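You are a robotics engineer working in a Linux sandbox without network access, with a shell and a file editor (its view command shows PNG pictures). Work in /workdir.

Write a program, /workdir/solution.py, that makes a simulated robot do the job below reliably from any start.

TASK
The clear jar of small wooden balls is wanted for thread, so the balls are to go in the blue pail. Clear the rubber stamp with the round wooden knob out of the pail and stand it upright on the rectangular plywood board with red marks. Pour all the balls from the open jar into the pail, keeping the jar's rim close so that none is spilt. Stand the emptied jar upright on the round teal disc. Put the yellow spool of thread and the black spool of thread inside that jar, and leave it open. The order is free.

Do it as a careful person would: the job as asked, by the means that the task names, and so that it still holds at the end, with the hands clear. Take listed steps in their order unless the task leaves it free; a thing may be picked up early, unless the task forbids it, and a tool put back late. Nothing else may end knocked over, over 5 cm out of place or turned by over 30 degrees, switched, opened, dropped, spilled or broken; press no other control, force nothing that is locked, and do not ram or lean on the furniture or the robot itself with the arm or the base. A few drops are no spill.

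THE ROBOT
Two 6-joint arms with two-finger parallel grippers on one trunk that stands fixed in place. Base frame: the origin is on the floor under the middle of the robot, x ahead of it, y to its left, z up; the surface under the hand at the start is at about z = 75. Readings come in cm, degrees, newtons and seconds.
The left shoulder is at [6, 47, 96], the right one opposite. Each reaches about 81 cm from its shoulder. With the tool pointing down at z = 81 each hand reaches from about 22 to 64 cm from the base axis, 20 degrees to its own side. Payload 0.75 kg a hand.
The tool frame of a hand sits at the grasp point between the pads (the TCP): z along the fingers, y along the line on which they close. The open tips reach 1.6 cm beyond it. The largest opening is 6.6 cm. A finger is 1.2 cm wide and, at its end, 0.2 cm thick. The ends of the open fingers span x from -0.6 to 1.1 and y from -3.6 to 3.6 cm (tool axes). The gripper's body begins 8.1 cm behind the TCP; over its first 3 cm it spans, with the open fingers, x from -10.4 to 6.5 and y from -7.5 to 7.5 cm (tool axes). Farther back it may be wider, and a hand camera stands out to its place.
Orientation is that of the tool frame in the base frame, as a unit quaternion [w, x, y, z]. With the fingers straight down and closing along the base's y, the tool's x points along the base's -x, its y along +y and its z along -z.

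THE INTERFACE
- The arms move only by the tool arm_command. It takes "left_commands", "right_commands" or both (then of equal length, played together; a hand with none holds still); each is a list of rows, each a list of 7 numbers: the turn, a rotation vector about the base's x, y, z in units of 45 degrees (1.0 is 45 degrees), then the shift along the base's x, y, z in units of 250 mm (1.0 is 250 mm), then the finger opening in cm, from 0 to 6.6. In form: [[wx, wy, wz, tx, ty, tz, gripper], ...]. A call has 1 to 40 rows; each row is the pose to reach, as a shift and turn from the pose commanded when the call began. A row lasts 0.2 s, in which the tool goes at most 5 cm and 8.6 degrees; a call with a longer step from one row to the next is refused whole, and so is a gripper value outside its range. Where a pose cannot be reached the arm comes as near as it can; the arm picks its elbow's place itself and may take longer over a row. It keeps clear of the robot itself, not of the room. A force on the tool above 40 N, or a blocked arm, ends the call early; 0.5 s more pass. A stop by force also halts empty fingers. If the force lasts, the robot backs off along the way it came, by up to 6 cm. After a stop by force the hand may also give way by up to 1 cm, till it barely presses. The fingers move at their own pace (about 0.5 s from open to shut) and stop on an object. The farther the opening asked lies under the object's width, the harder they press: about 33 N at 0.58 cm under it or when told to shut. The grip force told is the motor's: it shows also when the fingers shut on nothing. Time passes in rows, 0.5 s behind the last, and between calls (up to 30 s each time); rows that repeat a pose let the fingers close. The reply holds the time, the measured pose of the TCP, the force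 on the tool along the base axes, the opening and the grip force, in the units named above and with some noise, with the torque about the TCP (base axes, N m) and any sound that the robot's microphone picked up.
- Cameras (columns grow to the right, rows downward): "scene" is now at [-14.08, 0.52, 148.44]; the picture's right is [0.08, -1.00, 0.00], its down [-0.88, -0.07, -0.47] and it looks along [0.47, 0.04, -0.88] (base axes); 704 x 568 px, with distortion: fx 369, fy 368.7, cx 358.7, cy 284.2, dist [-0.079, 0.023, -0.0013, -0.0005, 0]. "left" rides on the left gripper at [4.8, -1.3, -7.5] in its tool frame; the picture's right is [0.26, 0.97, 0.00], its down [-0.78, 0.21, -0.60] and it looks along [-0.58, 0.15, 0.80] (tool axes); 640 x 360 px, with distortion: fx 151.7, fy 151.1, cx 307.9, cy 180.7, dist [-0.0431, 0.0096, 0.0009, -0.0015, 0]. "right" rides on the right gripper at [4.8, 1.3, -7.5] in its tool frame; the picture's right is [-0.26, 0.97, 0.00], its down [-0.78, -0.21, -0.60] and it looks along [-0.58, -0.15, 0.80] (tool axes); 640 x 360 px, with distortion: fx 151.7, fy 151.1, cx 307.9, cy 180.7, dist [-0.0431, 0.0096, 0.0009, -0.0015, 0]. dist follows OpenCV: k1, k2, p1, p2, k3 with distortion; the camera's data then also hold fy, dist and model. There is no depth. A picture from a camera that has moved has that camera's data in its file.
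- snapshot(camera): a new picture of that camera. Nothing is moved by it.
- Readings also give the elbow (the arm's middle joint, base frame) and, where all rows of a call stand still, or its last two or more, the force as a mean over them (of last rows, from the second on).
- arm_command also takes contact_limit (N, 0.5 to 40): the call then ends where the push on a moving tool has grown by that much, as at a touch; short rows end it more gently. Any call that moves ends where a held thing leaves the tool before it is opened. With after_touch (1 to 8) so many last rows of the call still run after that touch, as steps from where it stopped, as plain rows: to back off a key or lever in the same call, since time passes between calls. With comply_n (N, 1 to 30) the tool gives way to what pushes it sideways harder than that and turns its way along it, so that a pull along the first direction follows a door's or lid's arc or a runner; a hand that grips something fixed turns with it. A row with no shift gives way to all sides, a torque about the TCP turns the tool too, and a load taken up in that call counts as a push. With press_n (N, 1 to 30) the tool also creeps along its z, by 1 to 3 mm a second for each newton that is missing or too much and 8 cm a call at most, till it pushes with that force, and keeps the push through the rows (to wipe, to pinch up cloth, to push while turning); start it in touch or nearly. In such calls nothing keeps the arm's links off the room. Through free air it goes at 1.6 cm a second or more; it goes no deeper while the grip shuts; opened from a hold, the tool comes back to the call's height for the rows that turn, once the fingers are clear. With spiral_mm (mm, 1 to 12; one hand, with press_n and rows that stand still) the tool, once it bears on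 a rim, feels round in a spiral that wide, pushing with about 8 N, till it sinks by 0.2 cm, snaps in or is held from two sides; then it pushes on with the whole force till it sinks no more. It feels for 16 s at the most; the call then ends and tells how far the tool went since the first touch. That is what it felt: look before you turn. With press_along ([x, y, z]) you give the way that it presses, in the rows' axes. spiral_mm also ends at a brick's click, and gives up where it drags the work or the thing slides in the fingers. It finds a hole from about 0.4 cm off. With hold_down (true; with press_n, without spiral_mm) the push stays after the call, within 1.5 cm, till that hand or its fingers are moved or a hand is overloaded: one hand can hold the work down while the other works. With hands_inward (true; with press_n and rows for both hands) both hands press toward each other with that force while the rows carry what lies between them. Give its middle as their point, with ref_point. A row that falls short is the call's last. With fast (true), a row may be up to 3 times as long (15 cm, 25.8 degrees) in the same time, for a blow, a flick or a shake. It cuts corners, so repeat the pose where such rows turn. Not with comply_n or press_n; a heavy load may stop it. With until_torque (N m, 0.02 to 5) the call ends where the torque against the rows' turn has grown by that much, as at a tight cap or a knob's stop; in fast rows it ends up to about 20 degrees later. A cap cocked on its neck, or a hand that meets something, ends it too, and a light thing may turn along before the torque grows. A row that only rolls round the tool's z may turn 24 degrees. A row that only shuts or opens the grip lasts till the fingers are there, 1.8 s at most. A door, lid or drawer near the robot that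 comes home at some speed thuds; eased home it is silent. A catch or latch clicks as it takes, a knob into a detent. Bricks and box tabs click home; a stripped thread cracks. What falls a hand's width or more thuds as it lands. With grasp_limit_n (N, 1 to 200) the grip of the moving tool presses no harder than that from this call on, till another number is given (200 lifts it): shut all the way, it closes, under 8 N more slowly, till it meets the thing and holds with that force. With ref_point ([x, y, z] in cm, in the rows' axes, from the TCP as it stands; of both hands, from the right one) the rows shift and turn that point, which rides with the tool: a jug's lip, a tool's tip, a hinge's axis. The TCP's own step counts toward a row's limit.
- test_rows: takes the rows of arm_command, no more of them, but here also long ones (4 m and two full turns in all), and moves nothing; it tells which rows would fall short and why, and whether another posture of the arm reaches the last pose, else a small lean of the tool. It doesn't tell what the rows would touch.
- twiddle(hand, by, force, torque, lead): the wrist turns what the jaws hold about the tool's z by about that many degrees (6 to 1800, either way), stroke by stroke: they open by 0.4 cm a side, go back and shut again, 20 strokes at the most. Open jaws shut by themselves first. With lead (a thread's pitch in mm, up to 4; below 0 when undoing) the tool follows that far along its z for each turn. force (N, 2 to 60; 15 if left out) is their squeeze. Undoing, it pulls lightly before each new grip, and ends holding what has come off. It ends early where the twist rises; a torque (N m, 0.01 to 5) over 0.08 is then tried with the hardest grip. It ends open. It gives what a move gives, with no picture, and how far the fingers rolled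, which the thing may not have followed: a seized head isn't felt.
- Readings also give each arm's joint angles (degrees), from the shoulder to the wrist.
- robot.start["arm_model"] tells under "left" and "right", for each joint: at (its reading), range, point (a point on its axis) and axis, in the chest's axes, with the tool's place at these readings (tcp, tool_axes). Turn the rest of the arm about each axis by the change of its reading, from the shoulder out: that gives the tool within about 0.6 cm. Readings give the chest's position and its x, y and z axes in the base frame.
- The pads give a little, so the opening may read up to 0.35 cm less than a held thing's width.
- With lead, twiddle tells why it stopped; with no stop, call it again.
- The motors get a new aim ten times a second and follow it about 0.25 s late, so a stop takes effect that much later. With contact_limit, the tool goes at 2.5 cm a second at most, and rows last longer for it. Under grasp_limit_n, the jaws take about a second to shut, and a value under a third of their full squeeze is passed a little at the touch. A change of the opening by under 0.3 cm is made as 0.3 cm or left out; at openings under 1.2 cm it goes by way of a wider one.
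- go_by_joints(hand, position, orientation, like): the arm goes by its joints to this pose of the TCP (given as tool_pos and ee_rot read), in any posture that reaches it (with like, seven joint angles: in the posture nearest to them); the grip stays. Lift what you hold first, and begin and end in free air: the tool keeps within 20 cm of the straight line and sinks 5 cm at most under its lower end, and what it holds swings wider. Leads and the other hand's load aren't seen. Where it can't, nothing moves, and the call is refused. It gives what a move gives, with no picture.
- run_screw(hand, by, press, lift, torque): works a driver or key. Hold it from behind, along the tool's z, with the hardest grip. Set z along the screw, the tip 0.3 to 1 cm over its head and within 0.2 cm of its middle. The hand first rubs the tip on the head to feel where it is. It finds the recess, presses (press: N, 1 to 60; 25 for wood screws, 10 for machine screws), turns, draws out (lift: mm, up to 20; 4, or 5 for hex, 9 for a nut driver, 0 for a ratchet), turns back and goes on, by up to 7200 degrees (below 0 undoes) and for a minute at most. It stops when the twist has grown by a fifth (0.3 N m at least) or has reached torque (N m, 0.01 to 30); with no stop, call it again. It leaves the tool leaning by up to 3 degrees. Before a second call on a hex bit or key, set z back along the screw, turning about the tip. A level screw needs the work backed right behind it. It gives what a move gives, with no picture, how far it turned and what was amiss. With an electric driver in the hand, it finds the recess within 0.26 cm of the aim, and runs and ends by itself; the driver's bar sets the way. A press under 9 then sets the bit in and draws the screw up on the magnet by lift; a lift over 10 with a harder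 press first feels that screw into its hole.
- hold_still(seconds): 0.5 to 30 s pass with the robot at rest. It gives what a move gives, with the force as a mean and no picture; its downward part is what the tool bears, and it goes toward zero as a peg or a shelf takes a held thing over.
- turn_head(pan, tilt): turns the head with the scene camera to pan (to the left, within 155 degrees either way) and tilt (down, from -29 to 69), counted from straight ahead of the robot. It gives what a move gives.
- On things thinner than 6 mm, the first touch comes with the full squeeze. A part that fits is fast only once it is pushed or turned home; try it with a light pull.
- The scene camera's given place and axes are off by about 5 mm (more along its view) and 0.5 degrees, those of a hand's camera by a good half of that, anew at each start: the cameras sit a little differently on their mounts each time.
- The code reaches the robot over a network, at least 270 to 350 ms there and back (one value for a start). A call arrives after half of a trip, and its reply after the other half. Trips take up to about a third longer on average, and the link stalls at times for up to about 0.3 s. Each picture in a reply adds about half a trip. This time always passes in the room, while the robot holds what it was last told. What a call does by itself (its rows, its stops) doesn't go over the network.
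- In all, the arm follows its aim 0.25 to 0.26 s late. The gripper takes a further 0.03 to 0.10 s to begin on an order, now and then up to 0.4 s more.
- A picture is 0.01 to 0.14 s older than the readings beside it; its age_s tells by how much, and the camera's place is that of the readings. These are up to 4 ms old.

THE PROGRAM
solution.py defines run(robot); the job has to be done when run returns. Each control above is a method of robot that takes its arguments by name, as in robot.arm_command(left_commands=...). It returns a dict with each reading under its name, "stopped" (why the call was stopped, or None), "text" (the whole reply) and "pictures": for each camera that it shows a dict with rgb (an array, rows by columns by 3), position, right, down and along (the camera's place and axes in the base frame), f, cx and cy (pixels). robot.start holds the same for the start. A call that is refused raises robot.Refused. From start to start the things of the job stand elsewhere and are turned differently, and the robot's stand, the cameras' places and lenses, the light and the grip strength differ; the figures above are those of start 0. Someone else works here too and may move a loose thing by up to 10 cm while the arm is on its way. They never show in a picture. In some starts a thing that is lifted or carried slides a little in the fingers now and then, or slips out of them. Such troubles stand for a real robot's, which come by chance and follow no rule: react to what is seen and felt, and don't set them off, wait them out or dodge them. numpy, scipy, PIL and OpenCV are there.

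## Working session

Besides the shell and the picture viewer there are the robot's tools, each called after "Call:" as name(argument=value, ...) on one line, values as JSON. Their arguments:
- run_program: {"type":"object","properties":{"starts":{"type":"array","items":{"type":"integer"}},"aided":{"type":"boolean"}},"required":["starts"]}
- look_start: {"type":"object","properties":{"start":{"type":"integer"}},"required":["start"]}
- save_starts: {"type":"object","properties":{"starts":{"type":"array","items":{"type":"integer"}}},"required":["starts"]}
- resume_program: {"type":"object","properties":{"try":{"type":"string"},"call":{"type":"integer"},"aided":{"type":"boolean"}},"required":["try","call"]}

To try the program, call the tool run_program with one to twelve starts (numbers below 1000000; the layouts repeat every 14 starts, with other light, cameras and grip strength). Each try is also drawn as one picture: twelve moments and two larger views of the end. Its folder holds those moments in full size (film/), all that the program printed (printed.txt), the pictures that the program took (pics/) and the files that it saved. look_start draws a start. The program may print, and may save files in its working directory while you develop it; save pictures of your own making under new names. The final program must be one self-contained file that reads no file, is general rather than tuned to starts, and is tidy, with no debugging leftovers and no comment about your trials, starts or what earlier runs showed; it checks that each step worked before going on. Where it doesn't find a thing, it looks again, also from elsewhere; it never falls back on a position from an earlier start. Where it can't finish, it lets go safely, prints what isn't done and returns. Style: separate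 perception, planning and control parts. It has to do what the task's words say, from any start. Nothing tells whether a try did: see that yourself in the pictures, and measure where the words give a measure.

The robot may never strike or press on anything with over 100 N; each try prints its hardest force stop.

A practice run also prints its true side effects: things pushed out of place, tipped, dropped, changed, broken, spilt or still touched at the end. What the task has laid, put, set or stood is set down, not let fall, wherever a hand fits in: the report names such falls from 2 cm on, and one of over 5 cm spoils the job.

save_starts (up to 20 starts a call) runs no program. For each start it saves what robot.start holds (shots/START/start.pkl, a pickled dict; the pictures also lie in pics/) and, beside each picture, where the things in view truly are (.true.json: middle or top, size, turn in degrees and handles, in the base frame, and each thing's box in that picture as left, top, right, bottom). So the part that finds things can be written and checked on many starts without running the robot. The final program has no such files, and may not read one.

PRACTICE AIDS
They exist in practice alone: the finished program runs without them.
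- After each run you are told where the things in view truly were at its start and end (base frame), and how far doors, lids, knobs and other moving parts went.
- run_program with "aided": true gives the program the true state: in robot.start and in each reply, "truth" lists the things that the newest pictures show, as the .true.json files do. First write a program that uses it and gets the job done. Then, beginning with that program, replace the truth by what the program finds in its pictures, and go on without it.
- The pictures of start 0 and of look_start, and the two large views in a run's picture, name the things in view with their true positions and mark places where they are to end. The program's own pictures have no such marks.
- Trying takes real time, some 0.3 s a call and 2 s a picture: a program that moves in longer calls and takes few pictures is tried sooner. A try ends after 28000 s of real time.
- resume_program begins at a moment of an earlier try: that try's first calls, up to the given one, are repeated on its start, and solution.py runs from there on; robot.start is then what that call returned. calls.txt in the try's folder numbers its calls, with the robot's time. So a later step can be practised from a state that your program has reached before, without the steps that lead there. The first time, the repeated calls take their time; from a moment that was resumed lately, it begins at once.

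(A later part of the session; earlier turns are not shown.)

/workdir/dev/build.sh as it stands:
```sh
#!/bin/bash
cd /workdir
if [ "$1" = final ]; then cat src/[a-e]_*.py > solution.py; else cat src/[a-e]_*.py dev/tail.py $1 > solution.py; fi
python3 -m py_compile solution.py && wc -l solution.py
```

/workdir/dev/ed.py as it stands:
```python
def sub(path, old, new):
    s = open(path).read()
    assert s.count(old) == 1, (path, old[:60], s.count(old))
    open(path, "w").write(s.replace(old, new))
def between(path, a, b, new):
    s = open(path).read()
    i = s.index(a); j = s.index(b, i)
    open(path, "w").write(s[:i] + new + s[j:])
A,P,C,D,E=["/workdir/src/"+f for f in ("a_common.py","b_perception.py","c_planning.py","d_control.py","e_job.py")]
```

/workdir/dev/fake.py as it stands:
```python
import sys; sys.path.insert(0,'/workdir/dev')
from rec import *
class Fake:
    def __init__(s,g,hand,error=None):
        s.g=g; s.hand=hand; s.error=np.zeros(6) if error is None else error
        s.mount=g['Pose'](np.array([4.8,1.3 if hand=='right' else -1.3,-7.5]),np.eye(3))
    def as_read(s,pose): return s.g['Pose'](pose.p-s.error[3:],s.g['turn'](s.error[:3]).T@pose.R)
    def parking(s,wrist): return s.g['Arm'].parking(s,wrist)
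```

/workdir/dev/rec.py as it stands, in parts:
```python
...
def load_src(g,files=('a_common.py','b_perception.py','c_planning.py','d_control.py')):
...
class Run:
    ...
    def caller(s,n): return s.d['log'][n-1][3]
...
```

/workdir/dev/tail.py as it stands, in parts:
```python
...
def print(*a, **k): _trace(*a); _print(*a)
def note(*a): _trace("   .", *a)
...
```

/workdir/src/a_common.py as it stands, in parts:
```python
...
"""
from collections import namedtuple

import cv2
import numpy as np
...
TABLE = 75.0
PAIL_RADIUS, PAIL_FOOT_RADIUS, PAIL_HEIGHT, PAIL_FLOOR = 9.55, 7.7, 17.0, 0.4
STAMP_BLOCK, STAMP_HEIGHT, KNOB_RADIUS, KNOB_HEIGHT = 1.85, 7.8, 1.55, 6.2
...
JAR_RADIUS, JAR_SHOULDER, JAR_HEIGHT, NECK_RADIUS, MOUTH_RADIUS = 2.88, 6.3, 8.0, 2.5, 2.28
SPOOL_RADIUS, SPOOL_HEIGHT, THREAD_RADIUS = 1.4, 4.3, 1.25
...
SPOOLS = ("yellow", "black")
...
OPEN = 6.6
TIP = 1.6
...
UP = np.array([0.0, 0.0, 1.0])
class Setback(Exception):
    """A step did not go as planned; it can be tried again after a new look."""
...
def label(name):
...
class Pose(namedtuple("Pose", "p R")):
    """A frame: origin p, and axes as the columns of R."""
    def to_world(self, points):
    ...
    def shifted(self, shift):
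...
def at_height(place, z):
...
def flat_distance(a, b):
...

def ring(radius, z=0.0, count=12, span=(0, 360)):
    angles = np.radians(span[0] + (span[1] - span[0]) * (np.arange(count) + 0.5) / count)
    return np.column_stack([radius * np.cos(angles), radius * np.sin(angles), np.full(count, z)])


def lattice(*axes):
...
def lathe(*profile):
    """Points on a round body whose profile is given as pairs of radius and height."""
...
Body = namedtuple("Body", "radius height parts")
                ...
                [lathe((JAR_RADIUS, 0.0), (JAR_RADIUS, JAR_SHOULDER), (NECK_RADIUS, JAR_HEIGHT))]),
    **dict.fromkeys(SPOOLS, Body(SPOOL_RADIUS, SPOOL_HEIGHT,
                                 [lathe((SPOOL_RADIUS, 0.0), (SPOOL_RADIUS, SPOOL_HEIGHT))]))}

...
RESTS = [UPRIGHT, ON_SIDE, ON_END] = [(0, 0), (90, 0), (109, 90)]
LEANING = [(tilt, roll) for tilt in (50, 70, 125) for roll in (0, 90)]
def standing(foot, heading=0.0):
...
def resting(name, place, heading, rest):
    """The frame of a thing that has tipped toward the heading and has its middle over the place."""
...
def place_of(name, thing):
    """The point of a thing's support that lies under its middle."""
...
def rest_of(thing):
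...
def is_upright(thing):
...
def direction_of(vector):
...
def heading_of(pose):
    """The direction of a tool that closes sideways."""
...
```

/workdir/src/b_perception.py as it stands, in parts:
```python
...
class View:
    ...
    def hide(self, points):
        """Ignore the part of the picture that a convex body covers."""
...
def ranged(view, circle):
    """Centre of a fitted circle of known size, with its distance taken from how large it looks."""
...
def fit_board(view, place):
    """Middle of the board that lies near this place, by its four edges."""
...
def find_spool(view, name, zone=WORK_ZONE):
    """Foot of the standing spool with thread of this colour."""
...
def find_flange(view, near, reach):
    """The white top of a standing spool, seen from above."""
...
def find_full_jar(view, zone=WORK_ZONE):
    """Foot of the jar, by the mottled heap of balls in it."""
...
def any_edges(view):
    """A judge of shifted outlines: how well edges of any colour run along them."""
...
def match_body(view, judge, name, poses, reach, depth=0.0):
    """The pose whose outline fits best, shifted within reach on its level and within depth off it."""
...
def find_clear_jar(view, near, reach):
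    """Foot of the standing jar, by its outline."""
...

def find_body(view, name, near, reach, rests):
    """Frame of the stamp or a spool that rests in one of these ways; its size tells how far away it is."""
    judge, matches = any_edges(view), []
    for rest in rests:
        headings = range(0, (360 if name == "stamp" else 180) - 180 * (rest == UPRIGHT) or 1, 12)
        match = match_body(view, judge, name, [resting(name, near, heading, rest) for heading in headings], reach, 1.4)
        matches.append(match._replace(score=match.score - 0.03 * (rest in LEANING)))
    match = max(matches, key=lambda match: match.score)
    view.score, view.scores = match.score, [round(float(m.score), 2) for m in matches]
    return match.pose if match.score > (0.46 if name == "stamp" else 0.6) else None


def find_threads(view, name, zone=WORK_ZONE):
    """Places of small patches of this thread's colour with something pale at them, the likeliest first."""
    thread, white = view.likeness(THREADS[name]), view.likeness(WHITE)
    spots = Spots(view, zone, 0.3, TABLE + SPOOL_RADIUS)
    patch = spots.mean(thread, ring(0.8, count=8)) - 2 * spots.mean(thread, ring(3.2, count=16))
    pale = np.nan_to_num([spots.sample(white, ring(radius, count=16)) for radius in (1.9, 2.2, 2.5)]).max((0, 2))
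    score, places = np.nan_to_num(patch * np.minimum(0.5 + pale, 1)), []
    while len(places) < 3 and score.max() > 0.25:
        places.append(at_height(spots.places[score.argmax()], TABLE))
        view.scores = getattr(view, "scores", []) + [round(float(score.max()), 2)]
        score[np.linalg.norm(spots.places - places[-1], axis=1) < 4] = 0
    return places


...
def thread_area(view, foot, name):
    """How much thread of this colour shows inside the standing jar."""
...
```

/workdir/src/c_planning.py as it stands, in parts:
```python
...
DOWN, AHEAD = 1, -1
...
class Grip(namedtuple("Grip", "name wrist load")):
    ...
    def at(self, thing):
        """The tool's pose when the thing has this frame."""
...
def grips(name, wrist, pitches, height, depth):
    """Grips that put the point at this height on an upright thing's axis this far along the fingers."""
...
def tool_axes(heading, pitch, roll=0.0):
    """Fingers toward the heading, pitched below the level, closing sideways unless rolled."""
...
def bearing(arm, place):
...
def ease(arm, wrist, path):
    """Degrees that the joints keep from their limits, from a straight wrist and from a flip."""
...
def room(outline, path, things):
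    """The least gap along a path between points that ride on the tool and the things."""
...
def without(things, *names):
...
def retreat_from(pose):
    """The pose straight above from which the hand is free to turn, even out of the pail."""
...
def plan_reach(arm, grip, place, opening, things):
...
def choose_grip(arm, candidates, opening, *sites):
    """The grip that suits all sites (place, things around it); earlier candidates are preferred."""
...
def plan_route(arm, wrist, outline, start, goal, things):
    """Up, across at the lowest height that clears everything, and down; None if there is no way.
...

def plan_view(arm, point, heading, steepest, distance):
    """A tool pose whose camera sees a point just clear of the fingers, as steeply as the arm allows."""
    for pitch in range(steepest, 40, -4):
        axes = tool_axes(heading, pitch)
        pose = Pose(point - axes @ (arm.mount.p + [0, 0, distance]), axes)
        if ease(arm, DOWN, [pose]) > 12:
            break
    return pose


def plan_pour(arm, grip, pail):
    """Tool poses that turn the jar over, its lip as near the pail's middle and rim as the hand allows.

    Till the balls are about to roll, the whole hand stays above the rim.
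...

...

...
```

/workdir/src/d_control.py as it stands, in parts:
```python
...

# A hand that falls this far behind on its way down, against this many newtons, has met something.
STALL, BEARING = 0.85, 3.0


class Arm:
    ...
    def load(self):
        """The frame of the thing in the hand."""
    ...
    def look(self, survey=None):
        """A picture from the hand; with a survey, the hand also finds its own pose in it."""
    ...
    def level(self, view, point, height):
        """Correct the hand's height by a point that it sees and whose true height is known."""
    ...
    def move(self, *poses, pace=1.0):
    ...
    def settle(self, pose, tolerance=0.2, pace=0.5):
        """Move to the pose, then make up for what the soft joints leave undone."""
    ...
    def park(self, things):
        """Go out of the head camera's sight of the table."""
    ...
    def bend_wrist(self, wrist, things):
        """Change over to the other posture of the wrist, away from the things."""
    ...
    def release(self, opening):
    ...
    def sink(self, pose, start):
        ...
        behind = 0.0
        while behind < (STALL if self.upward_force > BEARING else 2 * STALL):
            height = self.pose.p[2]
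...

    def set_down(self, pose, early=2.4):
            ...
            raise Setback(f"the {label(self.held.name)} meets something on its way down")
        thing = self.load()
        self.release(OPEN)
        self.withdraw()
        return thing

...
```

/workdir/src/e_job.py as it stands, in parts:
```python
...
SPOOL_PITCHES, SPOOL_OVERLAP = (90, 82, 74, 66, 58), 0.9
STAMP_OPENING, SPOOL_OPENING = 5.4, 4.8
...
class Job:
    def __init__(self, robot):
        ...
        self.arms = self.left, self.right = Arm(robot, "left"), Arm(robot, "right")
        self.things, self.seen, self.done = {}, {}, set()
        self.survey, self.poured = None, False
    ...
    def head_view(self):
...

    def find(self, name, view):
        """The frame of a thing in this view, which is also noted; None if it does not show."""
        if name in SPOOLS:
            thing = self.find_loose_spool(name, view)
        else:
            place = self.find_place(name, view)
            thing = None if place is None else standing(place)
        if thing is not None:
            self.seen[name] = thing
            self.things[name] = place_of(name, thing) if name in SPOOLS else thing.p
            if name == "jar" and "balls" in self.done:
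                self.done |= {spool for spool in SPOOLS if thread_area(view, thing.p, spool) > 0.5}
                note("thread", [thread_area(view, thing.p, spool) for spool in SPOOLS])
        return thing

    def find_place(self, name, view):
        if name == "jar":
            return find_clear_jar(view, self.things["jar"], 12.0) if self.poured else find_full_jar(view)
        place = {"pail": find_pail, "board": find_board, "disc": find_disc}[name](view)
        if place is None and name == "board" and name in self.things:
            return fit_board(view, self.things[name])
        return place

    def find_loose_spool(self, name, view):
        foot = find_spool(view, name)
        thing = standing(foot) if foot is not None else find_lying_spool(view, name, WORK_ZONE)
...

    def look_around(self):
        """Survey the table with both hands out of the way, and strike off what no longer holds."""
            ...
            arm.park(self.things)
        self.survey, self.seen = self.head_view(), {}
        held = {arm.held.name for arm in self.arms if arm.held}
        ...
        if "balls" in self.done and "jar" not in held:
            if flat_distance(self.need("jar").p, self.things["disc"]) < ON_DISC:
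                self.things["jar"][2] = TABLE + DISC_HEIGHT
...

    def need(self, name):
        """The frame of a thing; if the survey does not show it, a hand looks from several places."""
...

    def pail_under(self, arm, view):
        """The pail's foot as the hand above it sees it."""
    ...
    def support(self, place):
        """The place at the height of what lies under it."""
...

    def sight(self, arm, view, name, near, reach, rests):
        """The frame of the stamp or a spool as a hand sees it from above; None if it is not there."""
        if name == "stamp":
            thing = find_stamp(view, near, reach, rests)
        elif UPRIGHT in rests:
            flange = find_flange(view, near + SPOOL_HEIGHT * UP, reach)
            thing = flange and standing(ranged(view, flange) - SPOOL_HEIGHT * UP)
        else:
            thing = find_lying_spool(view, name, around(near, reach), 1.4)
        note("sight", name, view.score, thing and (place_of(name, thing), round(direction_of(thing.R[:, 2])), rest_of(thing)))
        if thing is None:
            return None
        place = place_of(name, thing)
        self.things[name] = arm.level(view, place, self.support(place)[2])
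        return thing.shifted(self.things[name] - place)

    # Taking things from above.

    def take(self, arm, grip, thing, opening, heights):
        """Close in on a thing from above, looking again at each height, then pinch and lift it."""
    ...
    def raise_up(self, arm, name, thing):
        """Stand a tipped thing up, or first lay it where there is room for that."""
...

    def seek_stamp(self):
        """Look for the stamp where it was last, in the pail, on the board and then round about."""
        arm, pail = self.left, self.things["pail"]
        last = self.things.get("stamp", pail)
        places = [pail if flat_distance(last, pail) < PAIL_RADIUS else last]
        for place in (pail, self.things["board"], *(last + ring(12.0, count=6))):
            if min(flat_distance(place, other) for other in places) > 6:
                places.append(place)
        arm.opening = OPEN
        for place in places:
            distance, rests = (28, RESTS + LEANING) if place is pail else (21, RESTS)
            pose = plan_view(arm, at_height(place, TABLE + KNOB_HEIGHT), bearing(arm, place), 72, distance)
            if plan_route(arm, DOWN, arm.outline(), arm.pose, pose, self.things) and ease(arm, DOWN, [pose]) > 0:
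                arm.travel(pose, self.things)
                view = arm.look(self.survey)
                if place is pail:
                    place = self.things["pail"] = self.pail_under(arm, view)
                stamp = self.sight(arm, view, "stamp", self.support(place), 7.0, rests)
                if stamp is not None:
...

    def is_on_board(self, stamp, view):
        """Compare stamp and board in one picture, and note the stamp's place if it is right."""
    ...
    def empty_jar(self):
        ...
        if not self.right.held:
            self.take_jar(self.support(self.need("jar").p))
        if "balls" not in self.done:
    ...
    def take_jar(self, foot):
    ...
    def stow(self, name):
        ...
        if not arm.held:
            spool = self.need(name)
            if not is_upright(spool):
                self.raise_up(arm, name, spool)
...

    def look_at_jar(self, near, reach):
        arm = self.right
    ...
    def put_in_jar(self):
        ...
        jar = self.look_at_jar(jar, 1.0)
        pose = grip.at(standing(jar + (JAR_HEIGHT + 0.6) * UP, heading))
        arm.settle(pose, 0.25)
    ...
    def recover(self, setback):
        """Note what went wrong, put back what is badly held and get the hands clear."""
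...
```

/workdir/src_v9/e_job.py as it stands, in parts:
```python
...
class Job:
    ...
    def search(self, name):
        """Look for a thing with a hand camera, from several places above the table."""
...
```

```bash
cd /workdir && python3 - <<'EOF'
import sys; sys.path.insert(0,'/workdir/dev')
from ed import *
sub(A,'''    **dict.fromkeys(SPOOLS, Body(SPOOL_RADIUS, SPOOL_HEIGHT,
                                 [lathe((SPOOL_RADIUS, 0.0), (SPOOL_RADIUS, SPOOL_HEIGHT))]))}''',
'''    **dict.fromkeys(SPOOLS, Body(SPOOL_RADIUS, SPOOL_HEIGHT, [
        lathe((radius, low), (radius, high)) for radius, low, high in
        ((SPOOL_RADIUS, 0.0, 0.35), (THREAD_RADIUS, 0.65, 3.65), (SPOOL_RADIUS, 3.95, SPOOL_HEIGHT))]))}''')
between(P,"def find_body(","def find_threads(",'''def find_body(view, name, near, reach, rests):
    """Frame of the stamp or a spool that rests in one of these ways; its size tells how far away it is."""
    judge, matches = any_edges(view), []
    for rest in rests:
        upright_span, tipped_span = (180, 360) if name == "stamp" else (1, 180)
        poses = [resting(name, near, heading, rest)
                 for heading in range(0, upright_span if rest == UPRIGHT else tipped_span, 12)]
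        match = match_body(view, judge, name, poses, reach, 1.4)
        matches.append(match._replace(score=match.score - 0.03 * (rest in LEANING)))
    match = max(matches, key=lambda match: match.score)
    view.score, view.scores = match.score, [round(float(m.score), 2) for m in matches]
    return match.pose if match.score > (0.46 if name == "stamp" else 0.55) else None


''')
sub(P,'''        view.scores = getattr(view, "scores", []) + [round(float(score.max()), 2)]
''','')
between(C,"def plan_view(","def plan_pour(",'''def plan_view(arm, point, heading, steepest, distance, things):
    """The way to a pose whose camera sees a point just clear of the fingers; None if there is none."""
    outline = arm.outline()
    for farther, swing, pitch in lattice((0, 4), (0, -30, 30, -60, 60), range(steepest, 40, -4)):
        axes = tool_axes(heading + swing, pitch)
        pose = Pose(point - axes @ (arm.mount.p + [0, 0, distance + farther]), axes)
        if ease(arm, DOWN, [pose]) > 12 and room(outline, [pose, retreat_from(pose)], things) > 1.5:
            return plan_route(arm, DOWN, outline, arm.pose, pose, things)
    return None


''')
sub(D,'''# A hand that falls this far behind on its way down, against this many newtons, has met something.
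STALL, BEARING = 0.85, 3.0
''','''# A hand on its way down has met something when it falls this far behind against the lesser
# of these forces, or when it feels the greater.
STALL, BEARING, FIRM = 0.85, 3.0, 18.0
''')
sub(D,"        while behind < (STALL if self.upward_force > BEARING else 2 * STALL):","        while self.upward_force < FIRM and behind < (STALL if self.upward_force > BEARING else 2 * STALL):")
sub(D,'''        thing = self.load()
        self.release(OPEN)
''','''        thing = self.load()
        self.move(self.pose.shifted(0.4 * UP))
        self.release(OPEN)
''')

between(E,"    def find(self, name, view):","    def look_around(",'''    def find(self, name, view):
        """Note where a thing is; False if it does not show in this view."""
        if name in SPOOLS:
            place = next(iter(self.spool_places(name, view)), None)
        elif name == "jar":
            place = find_clear_jar(view, self.things["jar"], 12.0) if self.poured else find_full_jar(view)
        else:
            place = {"pail": find_pail, "board": find_board, "disc": find_disc}[name](view)
        if place is None and name == "board" and name in self.things:
            place = fit_board(view, self.things[name])
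        if place is None:
            return False
        self.things[name] = place
        self.seen.add(name)
        if name == "jar" and "balls" in self.done:
            self.done |= {spool for spool in SPOOLS if thread_area(view, place, spool) > 0.5}
            note("thread", [thread_area(view, place, spool) for spool in SPOOLS])
        return True

    def spool_places(self, name, view):
        """Where a view shows something like this spool outside the jar, the likeliest first."""
        return [place for place in (find_spool(view, name), *find_threads(view, name)) if place is not None
                and not ("jar" in self.seen and flat_distance(place, self.things["jar"]) < 4.2)]

''')
sub(E,"self.things, self.seen, self.done = {}, {}, set()","self.things, self.seen, self.done = {}, set(), set()")
sub(E,"self.survey, self.seen = self.head_view(), {}","self.survey, self.seen = self.head_view(), set()")
sub(E,'flat_distance(self.need("jar").p, self.things["disc"])','flat_distance(self.need("jar"), self.things["disc"])')
between(E,"    def need(self, name):","    def pail_under(",'''    def look_down(self, arm, point, distance, steepest=72, heading=None):
        """A hand's view of a point from above; None if the hand cannot get there."""
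        heading = bearing(arm, point) if heading is None else heading
        route = plan_view(arm, point, heading, steepest, distance, self.things)
        if route is None:
            return None
        arm.move(*route)
        return arm.look(self.survey)

    def sweep(self, arm):
        """A hand's views of its half of the table from one place after another."""
        arm.bend_wrist(DOWN, self.things)
        for y in (-34, -16, 2):
            view = self.look_down(arm, np.array([42.0, y if arm is self.right else -y, TABLE]), 38, 58)
            if view is not None:
                yield view

    def need(self, name):
        """The place of a thing; if the survey does not show it, a hand looks for it."""
        if name not in self.seen:
            arm = self.left if self.right.held or (name == "board" and not self.left.held) else self.right
            found = any(self.find(name, view) for view in self.sweep(arm))
            arm.park(self.things)
            if not found:
                raise Setback(f"the {label(name)} is not to be seen")
        return self.things[name]

    def check_unmoved(self, name):
        before = self.things[name]
        if not self.find(name, self.head_view()) or flat_distance(before, self.things[name]) > 1.2:
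            raise Setback(f"the {name} is no longer where it was")

''')
between(E,"    def sight(self,","    # Taking things from above.",'''    def sight(self, arm, view, name, near, reach, rests):
        """The frame of the stamp or a spool as a hand sees it from above; None if it is not there."""
        if name in SPOOLS and rests == [UPRIGHT]:
            flange = find_flange(view, near + SPOOL_HEIGHT * UP, reach)
            thing = flange and standing(ranged(view, flange) - SPOOL_HEIGHT * UP)
        else:
            thing = find_body(view, name, near, reach, rests)
        note("sight", name, round(float(view.score), 2), getattr(view, "scores", ""), thing and (place_of(name, thing), round(direction_of(thing.R[:, 2])), rest_of(thing)))
        if thing is None:
            return None
        place = place_of(name, thing)
        self.things[name] = arm.level(view, place, self.support(place)[2])
        return thing.shifted(self.things[name] - place)

''')
between(E,"    def seek_stamp(self):","    def is_on_board(",'''    def seek_stamp(self):
        """Look for the stamp where it was last, in the pail, on the board and then round about."""
        arm, pail = self.left, self.things["pail"]
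        last = self.things.get("stamp", pail)
        first = pail if flat_distance(last, pail) < PAIL_RADIUS else last
        arm.opening = OPEN
        for place in spaced([first, pail, self.things["board"], *(last + ring(12.0, count=6))], 6.0):
            distance, rests = (28, RESTS + LEANING) if place is pail else (21, RESTS)
            view = self.look_down(arm, at_height(place, TABLE + KNOB_HEIGHT), distance)
            if view is not None:
                if place is pail:
                    place = self.things["pail"] = self.pail_under(arm, view)
                stamp = self.sight(arm, view, "stamp", self.support(place), 7.0, rests)
                if stamp is not None:
                    return stamp, view
        raise Setback("the stamp is not to be seen")

''')
sub(E,'self.take_jar(self.support(self.need("jar").p))','self.take_jar(self.support(self.need("jar")))')
sub(E,'            spool = self.need(name)\n','            spool = self.seek_spool(name)\n')
between(E,"    def look_at_jar(","        pose = grip.at(standing(jar + (JAR_HEIGHT + 0.6)",'''    def seek_spool(self, name):
        """Look closely at each place where the survey, or else the hand, shows something like the spool."""
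        arm = self.right
        arm.opening = OPEN
        overviews = chain([self.survey], self.sweep(arm))
        for place in spaced((place for view in overviews for place in self.spool_places(name, view)), 2.5):
            view = self.look_down(arm, place + 2 * UP, 18)
            spool = view and self.sight(arm, view, name, self.support(place), 3.5, [UPRIGHT, ON_SIDE])
            if spool is not None:
                return spool
        raise Setback(f"the {label(name)} is not to be seen")

    def sight_jar(self, view, near, reach):
        """Foot of the jar in the view of the hand that carries a spool."""
        if view is None:
            raise Setback("the hand cannot get over the jar")
        view.hide(self.right.pose.to_world(self.right.held.outline()))
        jar = find_clear_jar(view, near, reach)
        note("jar", jar, view.score, near)
        if jar is None:
            raise Setback("the jar is no longer where it was")
        return jar

    def put_in_jar(self):
        arm, grip, jar = self.right, self.right.held, self.things["jar"]
        heading = heading_of(plan_reach(arm, grip, jar + 6 * UP, 3.5, without(self.things, "jar")))
        jar = self.sight_jar(self.look_down(arm, jar + 4 * UP, 21, 70, heading), jar, 3.0)
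        arm.settle(grip.at(standing(jar + (JAR_HEIGHT + 2.0) * UP, heading)), 0.6)
        jar = self.sight_jar(arm.look(self.survey), jar, 1.0)
''')
sub(A,"from collections import namedtuple\n","from collections import namedtuple\nfrom itertools import chain\n")
sub(A,"def ring(radius",'''def spaced(places, distance):
    """The places in their order, without those that are close to an earlier one."""
    earlier = []
    for place in places:
        if all(flat_distance(place, other) > distance for other in earlier):
            earlier.append(place)
            yield place


def ring(radius''')
EOF
cat > dev/x_tip.py <<'EOF'

def _run(robot):
    job = Job(robot); arm = job.right
    job.look_around()
    rng = np.random.default_rng(int(abs(job.things["pail"][0] * 1000)) % 1000)
    for name in SPOOLS:
        try:
            spool = job.seek_spool(name); others = without(job.things, name)
            grip = choose_grip(arm, grips(name, DOWN, SPOOL_PITCHES, SPOOL_HEIGHT, TIP - SPOOL_OVERLAP), SPOOL_OPENING, (spool.p, others))
            job.take(arm, grip, plan_reach(arm, grip, spool.p, SPOOL_OPENING, others), SPOOL_OPENING, (8.0, 2.3))
            p = arm.pose
            arm.move(Pose(p.p + [2, -2, rng.uniform(-4, 0)], tool_axes(heading_of(p) + rng.uniform(-30, 30), rng.uniform(50, 60))))
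            arm.release(OPEN)
            arm.move(arm.pose.shifted(8 * UP))
            job.things[name] = spool.p
            job.look_around()
        except Setback as s:
            job.recover(s); job.look_around()
    for name in SPOOLS:
        for _ in range(4):
            try:
                spool = job.seek_spool(name)
                note("spool", name, place_of(name, spool), rest_of(spool))
                if is_upright(spool): break
                job.raise_up(arm, name, spool)
            except Setback as s:
                job.recover(s)
            job.look_around()
EOF
dev/build.sh dev/x_tip.py
cat > /tmp/tl5.py <<'EOF'
import sys,time; sys.path.insert(0,'/workdir/dev')
from fake import *
load_src(globals()); np.set_printoptions(suppress=True,precision=1)
for d in sorted(glob.glob('/workdir/runs/01[023]_start*')):
    try: r=Run(d,globals())
    except Exception as e: continue
    ns=[n for n in r.files if n in r.views and r.views[n]['hand']=='right' and re.search('(stow|spool).*/look$',r.caller(n)) and 'jar' not in r.caller(n)]
    out=[]
    for n in ns:
        v=r.view(n)
        if v.tool.p[2]<86.5: continue
        near=at_height(v.tool.p,TABLE)
        th=find_body(v,'yellow',near,3.5,[UPRIGHT,ON_SIDE]); out.append((n,v.scores))
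    print(d[-12:],out)
EOF
python3 /tmp/tl5.py
```

```text
1755 solution.py
/010_start10 [(95, [0.86, 0.39]), (131, [0.85, 0.39]), (138, [0.83, 0.4])]
/010_start11 []
/010_start12 [(74, [0.86, 0.36]), (103, [0.85, 0.41])]
/010_start13 [(89, [0.73, 0.41]), (119, [0.82, 0.39])]
/010_start14 []
/010_start15 [(78, [0.82, 0.36]), (115, [0.86, 0.36])]
/010_start16 [(76, [0.83, 0.39]), (109, [0.84, 0.4])]
/010_start17 [(86, [0.82, 0.43]), (93, [0.83, 0.39]), (121, [0.8, 0.42])]
/010_start18 []
/010_start19 []
/010_start20 [(88, [0.86, 0.43]), (95, [0.84, 0.4]), (128, [0.86, 0.36])]
/010_start21 [(75, [0.79, 0.45]), (83, [0.85, 0.39]), (116, [0.86, 0.4])]
s/012_start0 []
/012_start11 [(93, [0.86, 0.38]), (119, [0.88, 0.4]), (145, [0.1, 0.0]), (149, [0.25, 0.32]), (153, [0.0, 0.14]), (155, [0.16, 0.11]), (157, [0.15, 0.15]), (161, [0.0, 0.0]), (163, [0.12, 0.18]), (165, [0.13, 0.17]), (169, [0.0, 0.0]), (171, [0.12, 0.2]), (173, [0.11, 0.15]), (177, [0.0, 0.0]), (179, [0.11, 0.18]), (181, [0.13, 0.17]), (185, [0.0, 0.0]), (187, [0.12, 0.15]), (189, [0.09, 0.15]), (193, [0.0, 0.0]), (195, [0.11, 0.1]), (197, [0.17, 0.18])]
/012_start18 [(100, [0.84, 0.35]), (109, [0.84, 0.36]), (135, [0.89, 0.42]), (166, [0.13, 0.13]), (168, [0.2, 0.27]), (170, [0.17, 0.22]), (174, [0.12, 0.14]), (176, [0.17, 0.19]), (178, [0.17, 0.23]), (182, [0.16, 0.14]), (184, [0.22, 0.24]), (186, [0.19, 0.22]), (190, [0.13, 0.13]), (192, [0.14, 0.21]), (194, [0.2, 0.22]), (198, [0.13, 0.11]), (200, [0.21, 0.2]), (202, [0.19, 0.21]), (206, [0.11, 0.14]), (208, [0.16, 0.22]), (210, [0.19, 0.2]), (214, [0.11, 0.16]), (216, [0.25, 0.22]), (218, [0.19, 0.21])]
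s/012_start8 [(87, [0.86, 0.39]), (112, [0.83, 0.49]), (121, [0.84, 0.41])]Traceback (most recent call last):
  File "/tmp/tl5.py", line 10, in <module>
    v=r.view(n)
  File "/workdir/dev/rec.py", line 18, in view
    v.hidden=np.unpackbits(r['hidden']).reshape(v.hidden.shape)
             ~~~~~~~~~~~~~~~~~~~~~~~~~~~~~~~~~~^^^^^^^^^^^^^^^^
ValueError: cannot reshape array of size 230400 into shape (568,704)
```

```bash
cd /workdir && dev/build.sh && cp -r src src_v10
```

```text
1727 solution.py
```

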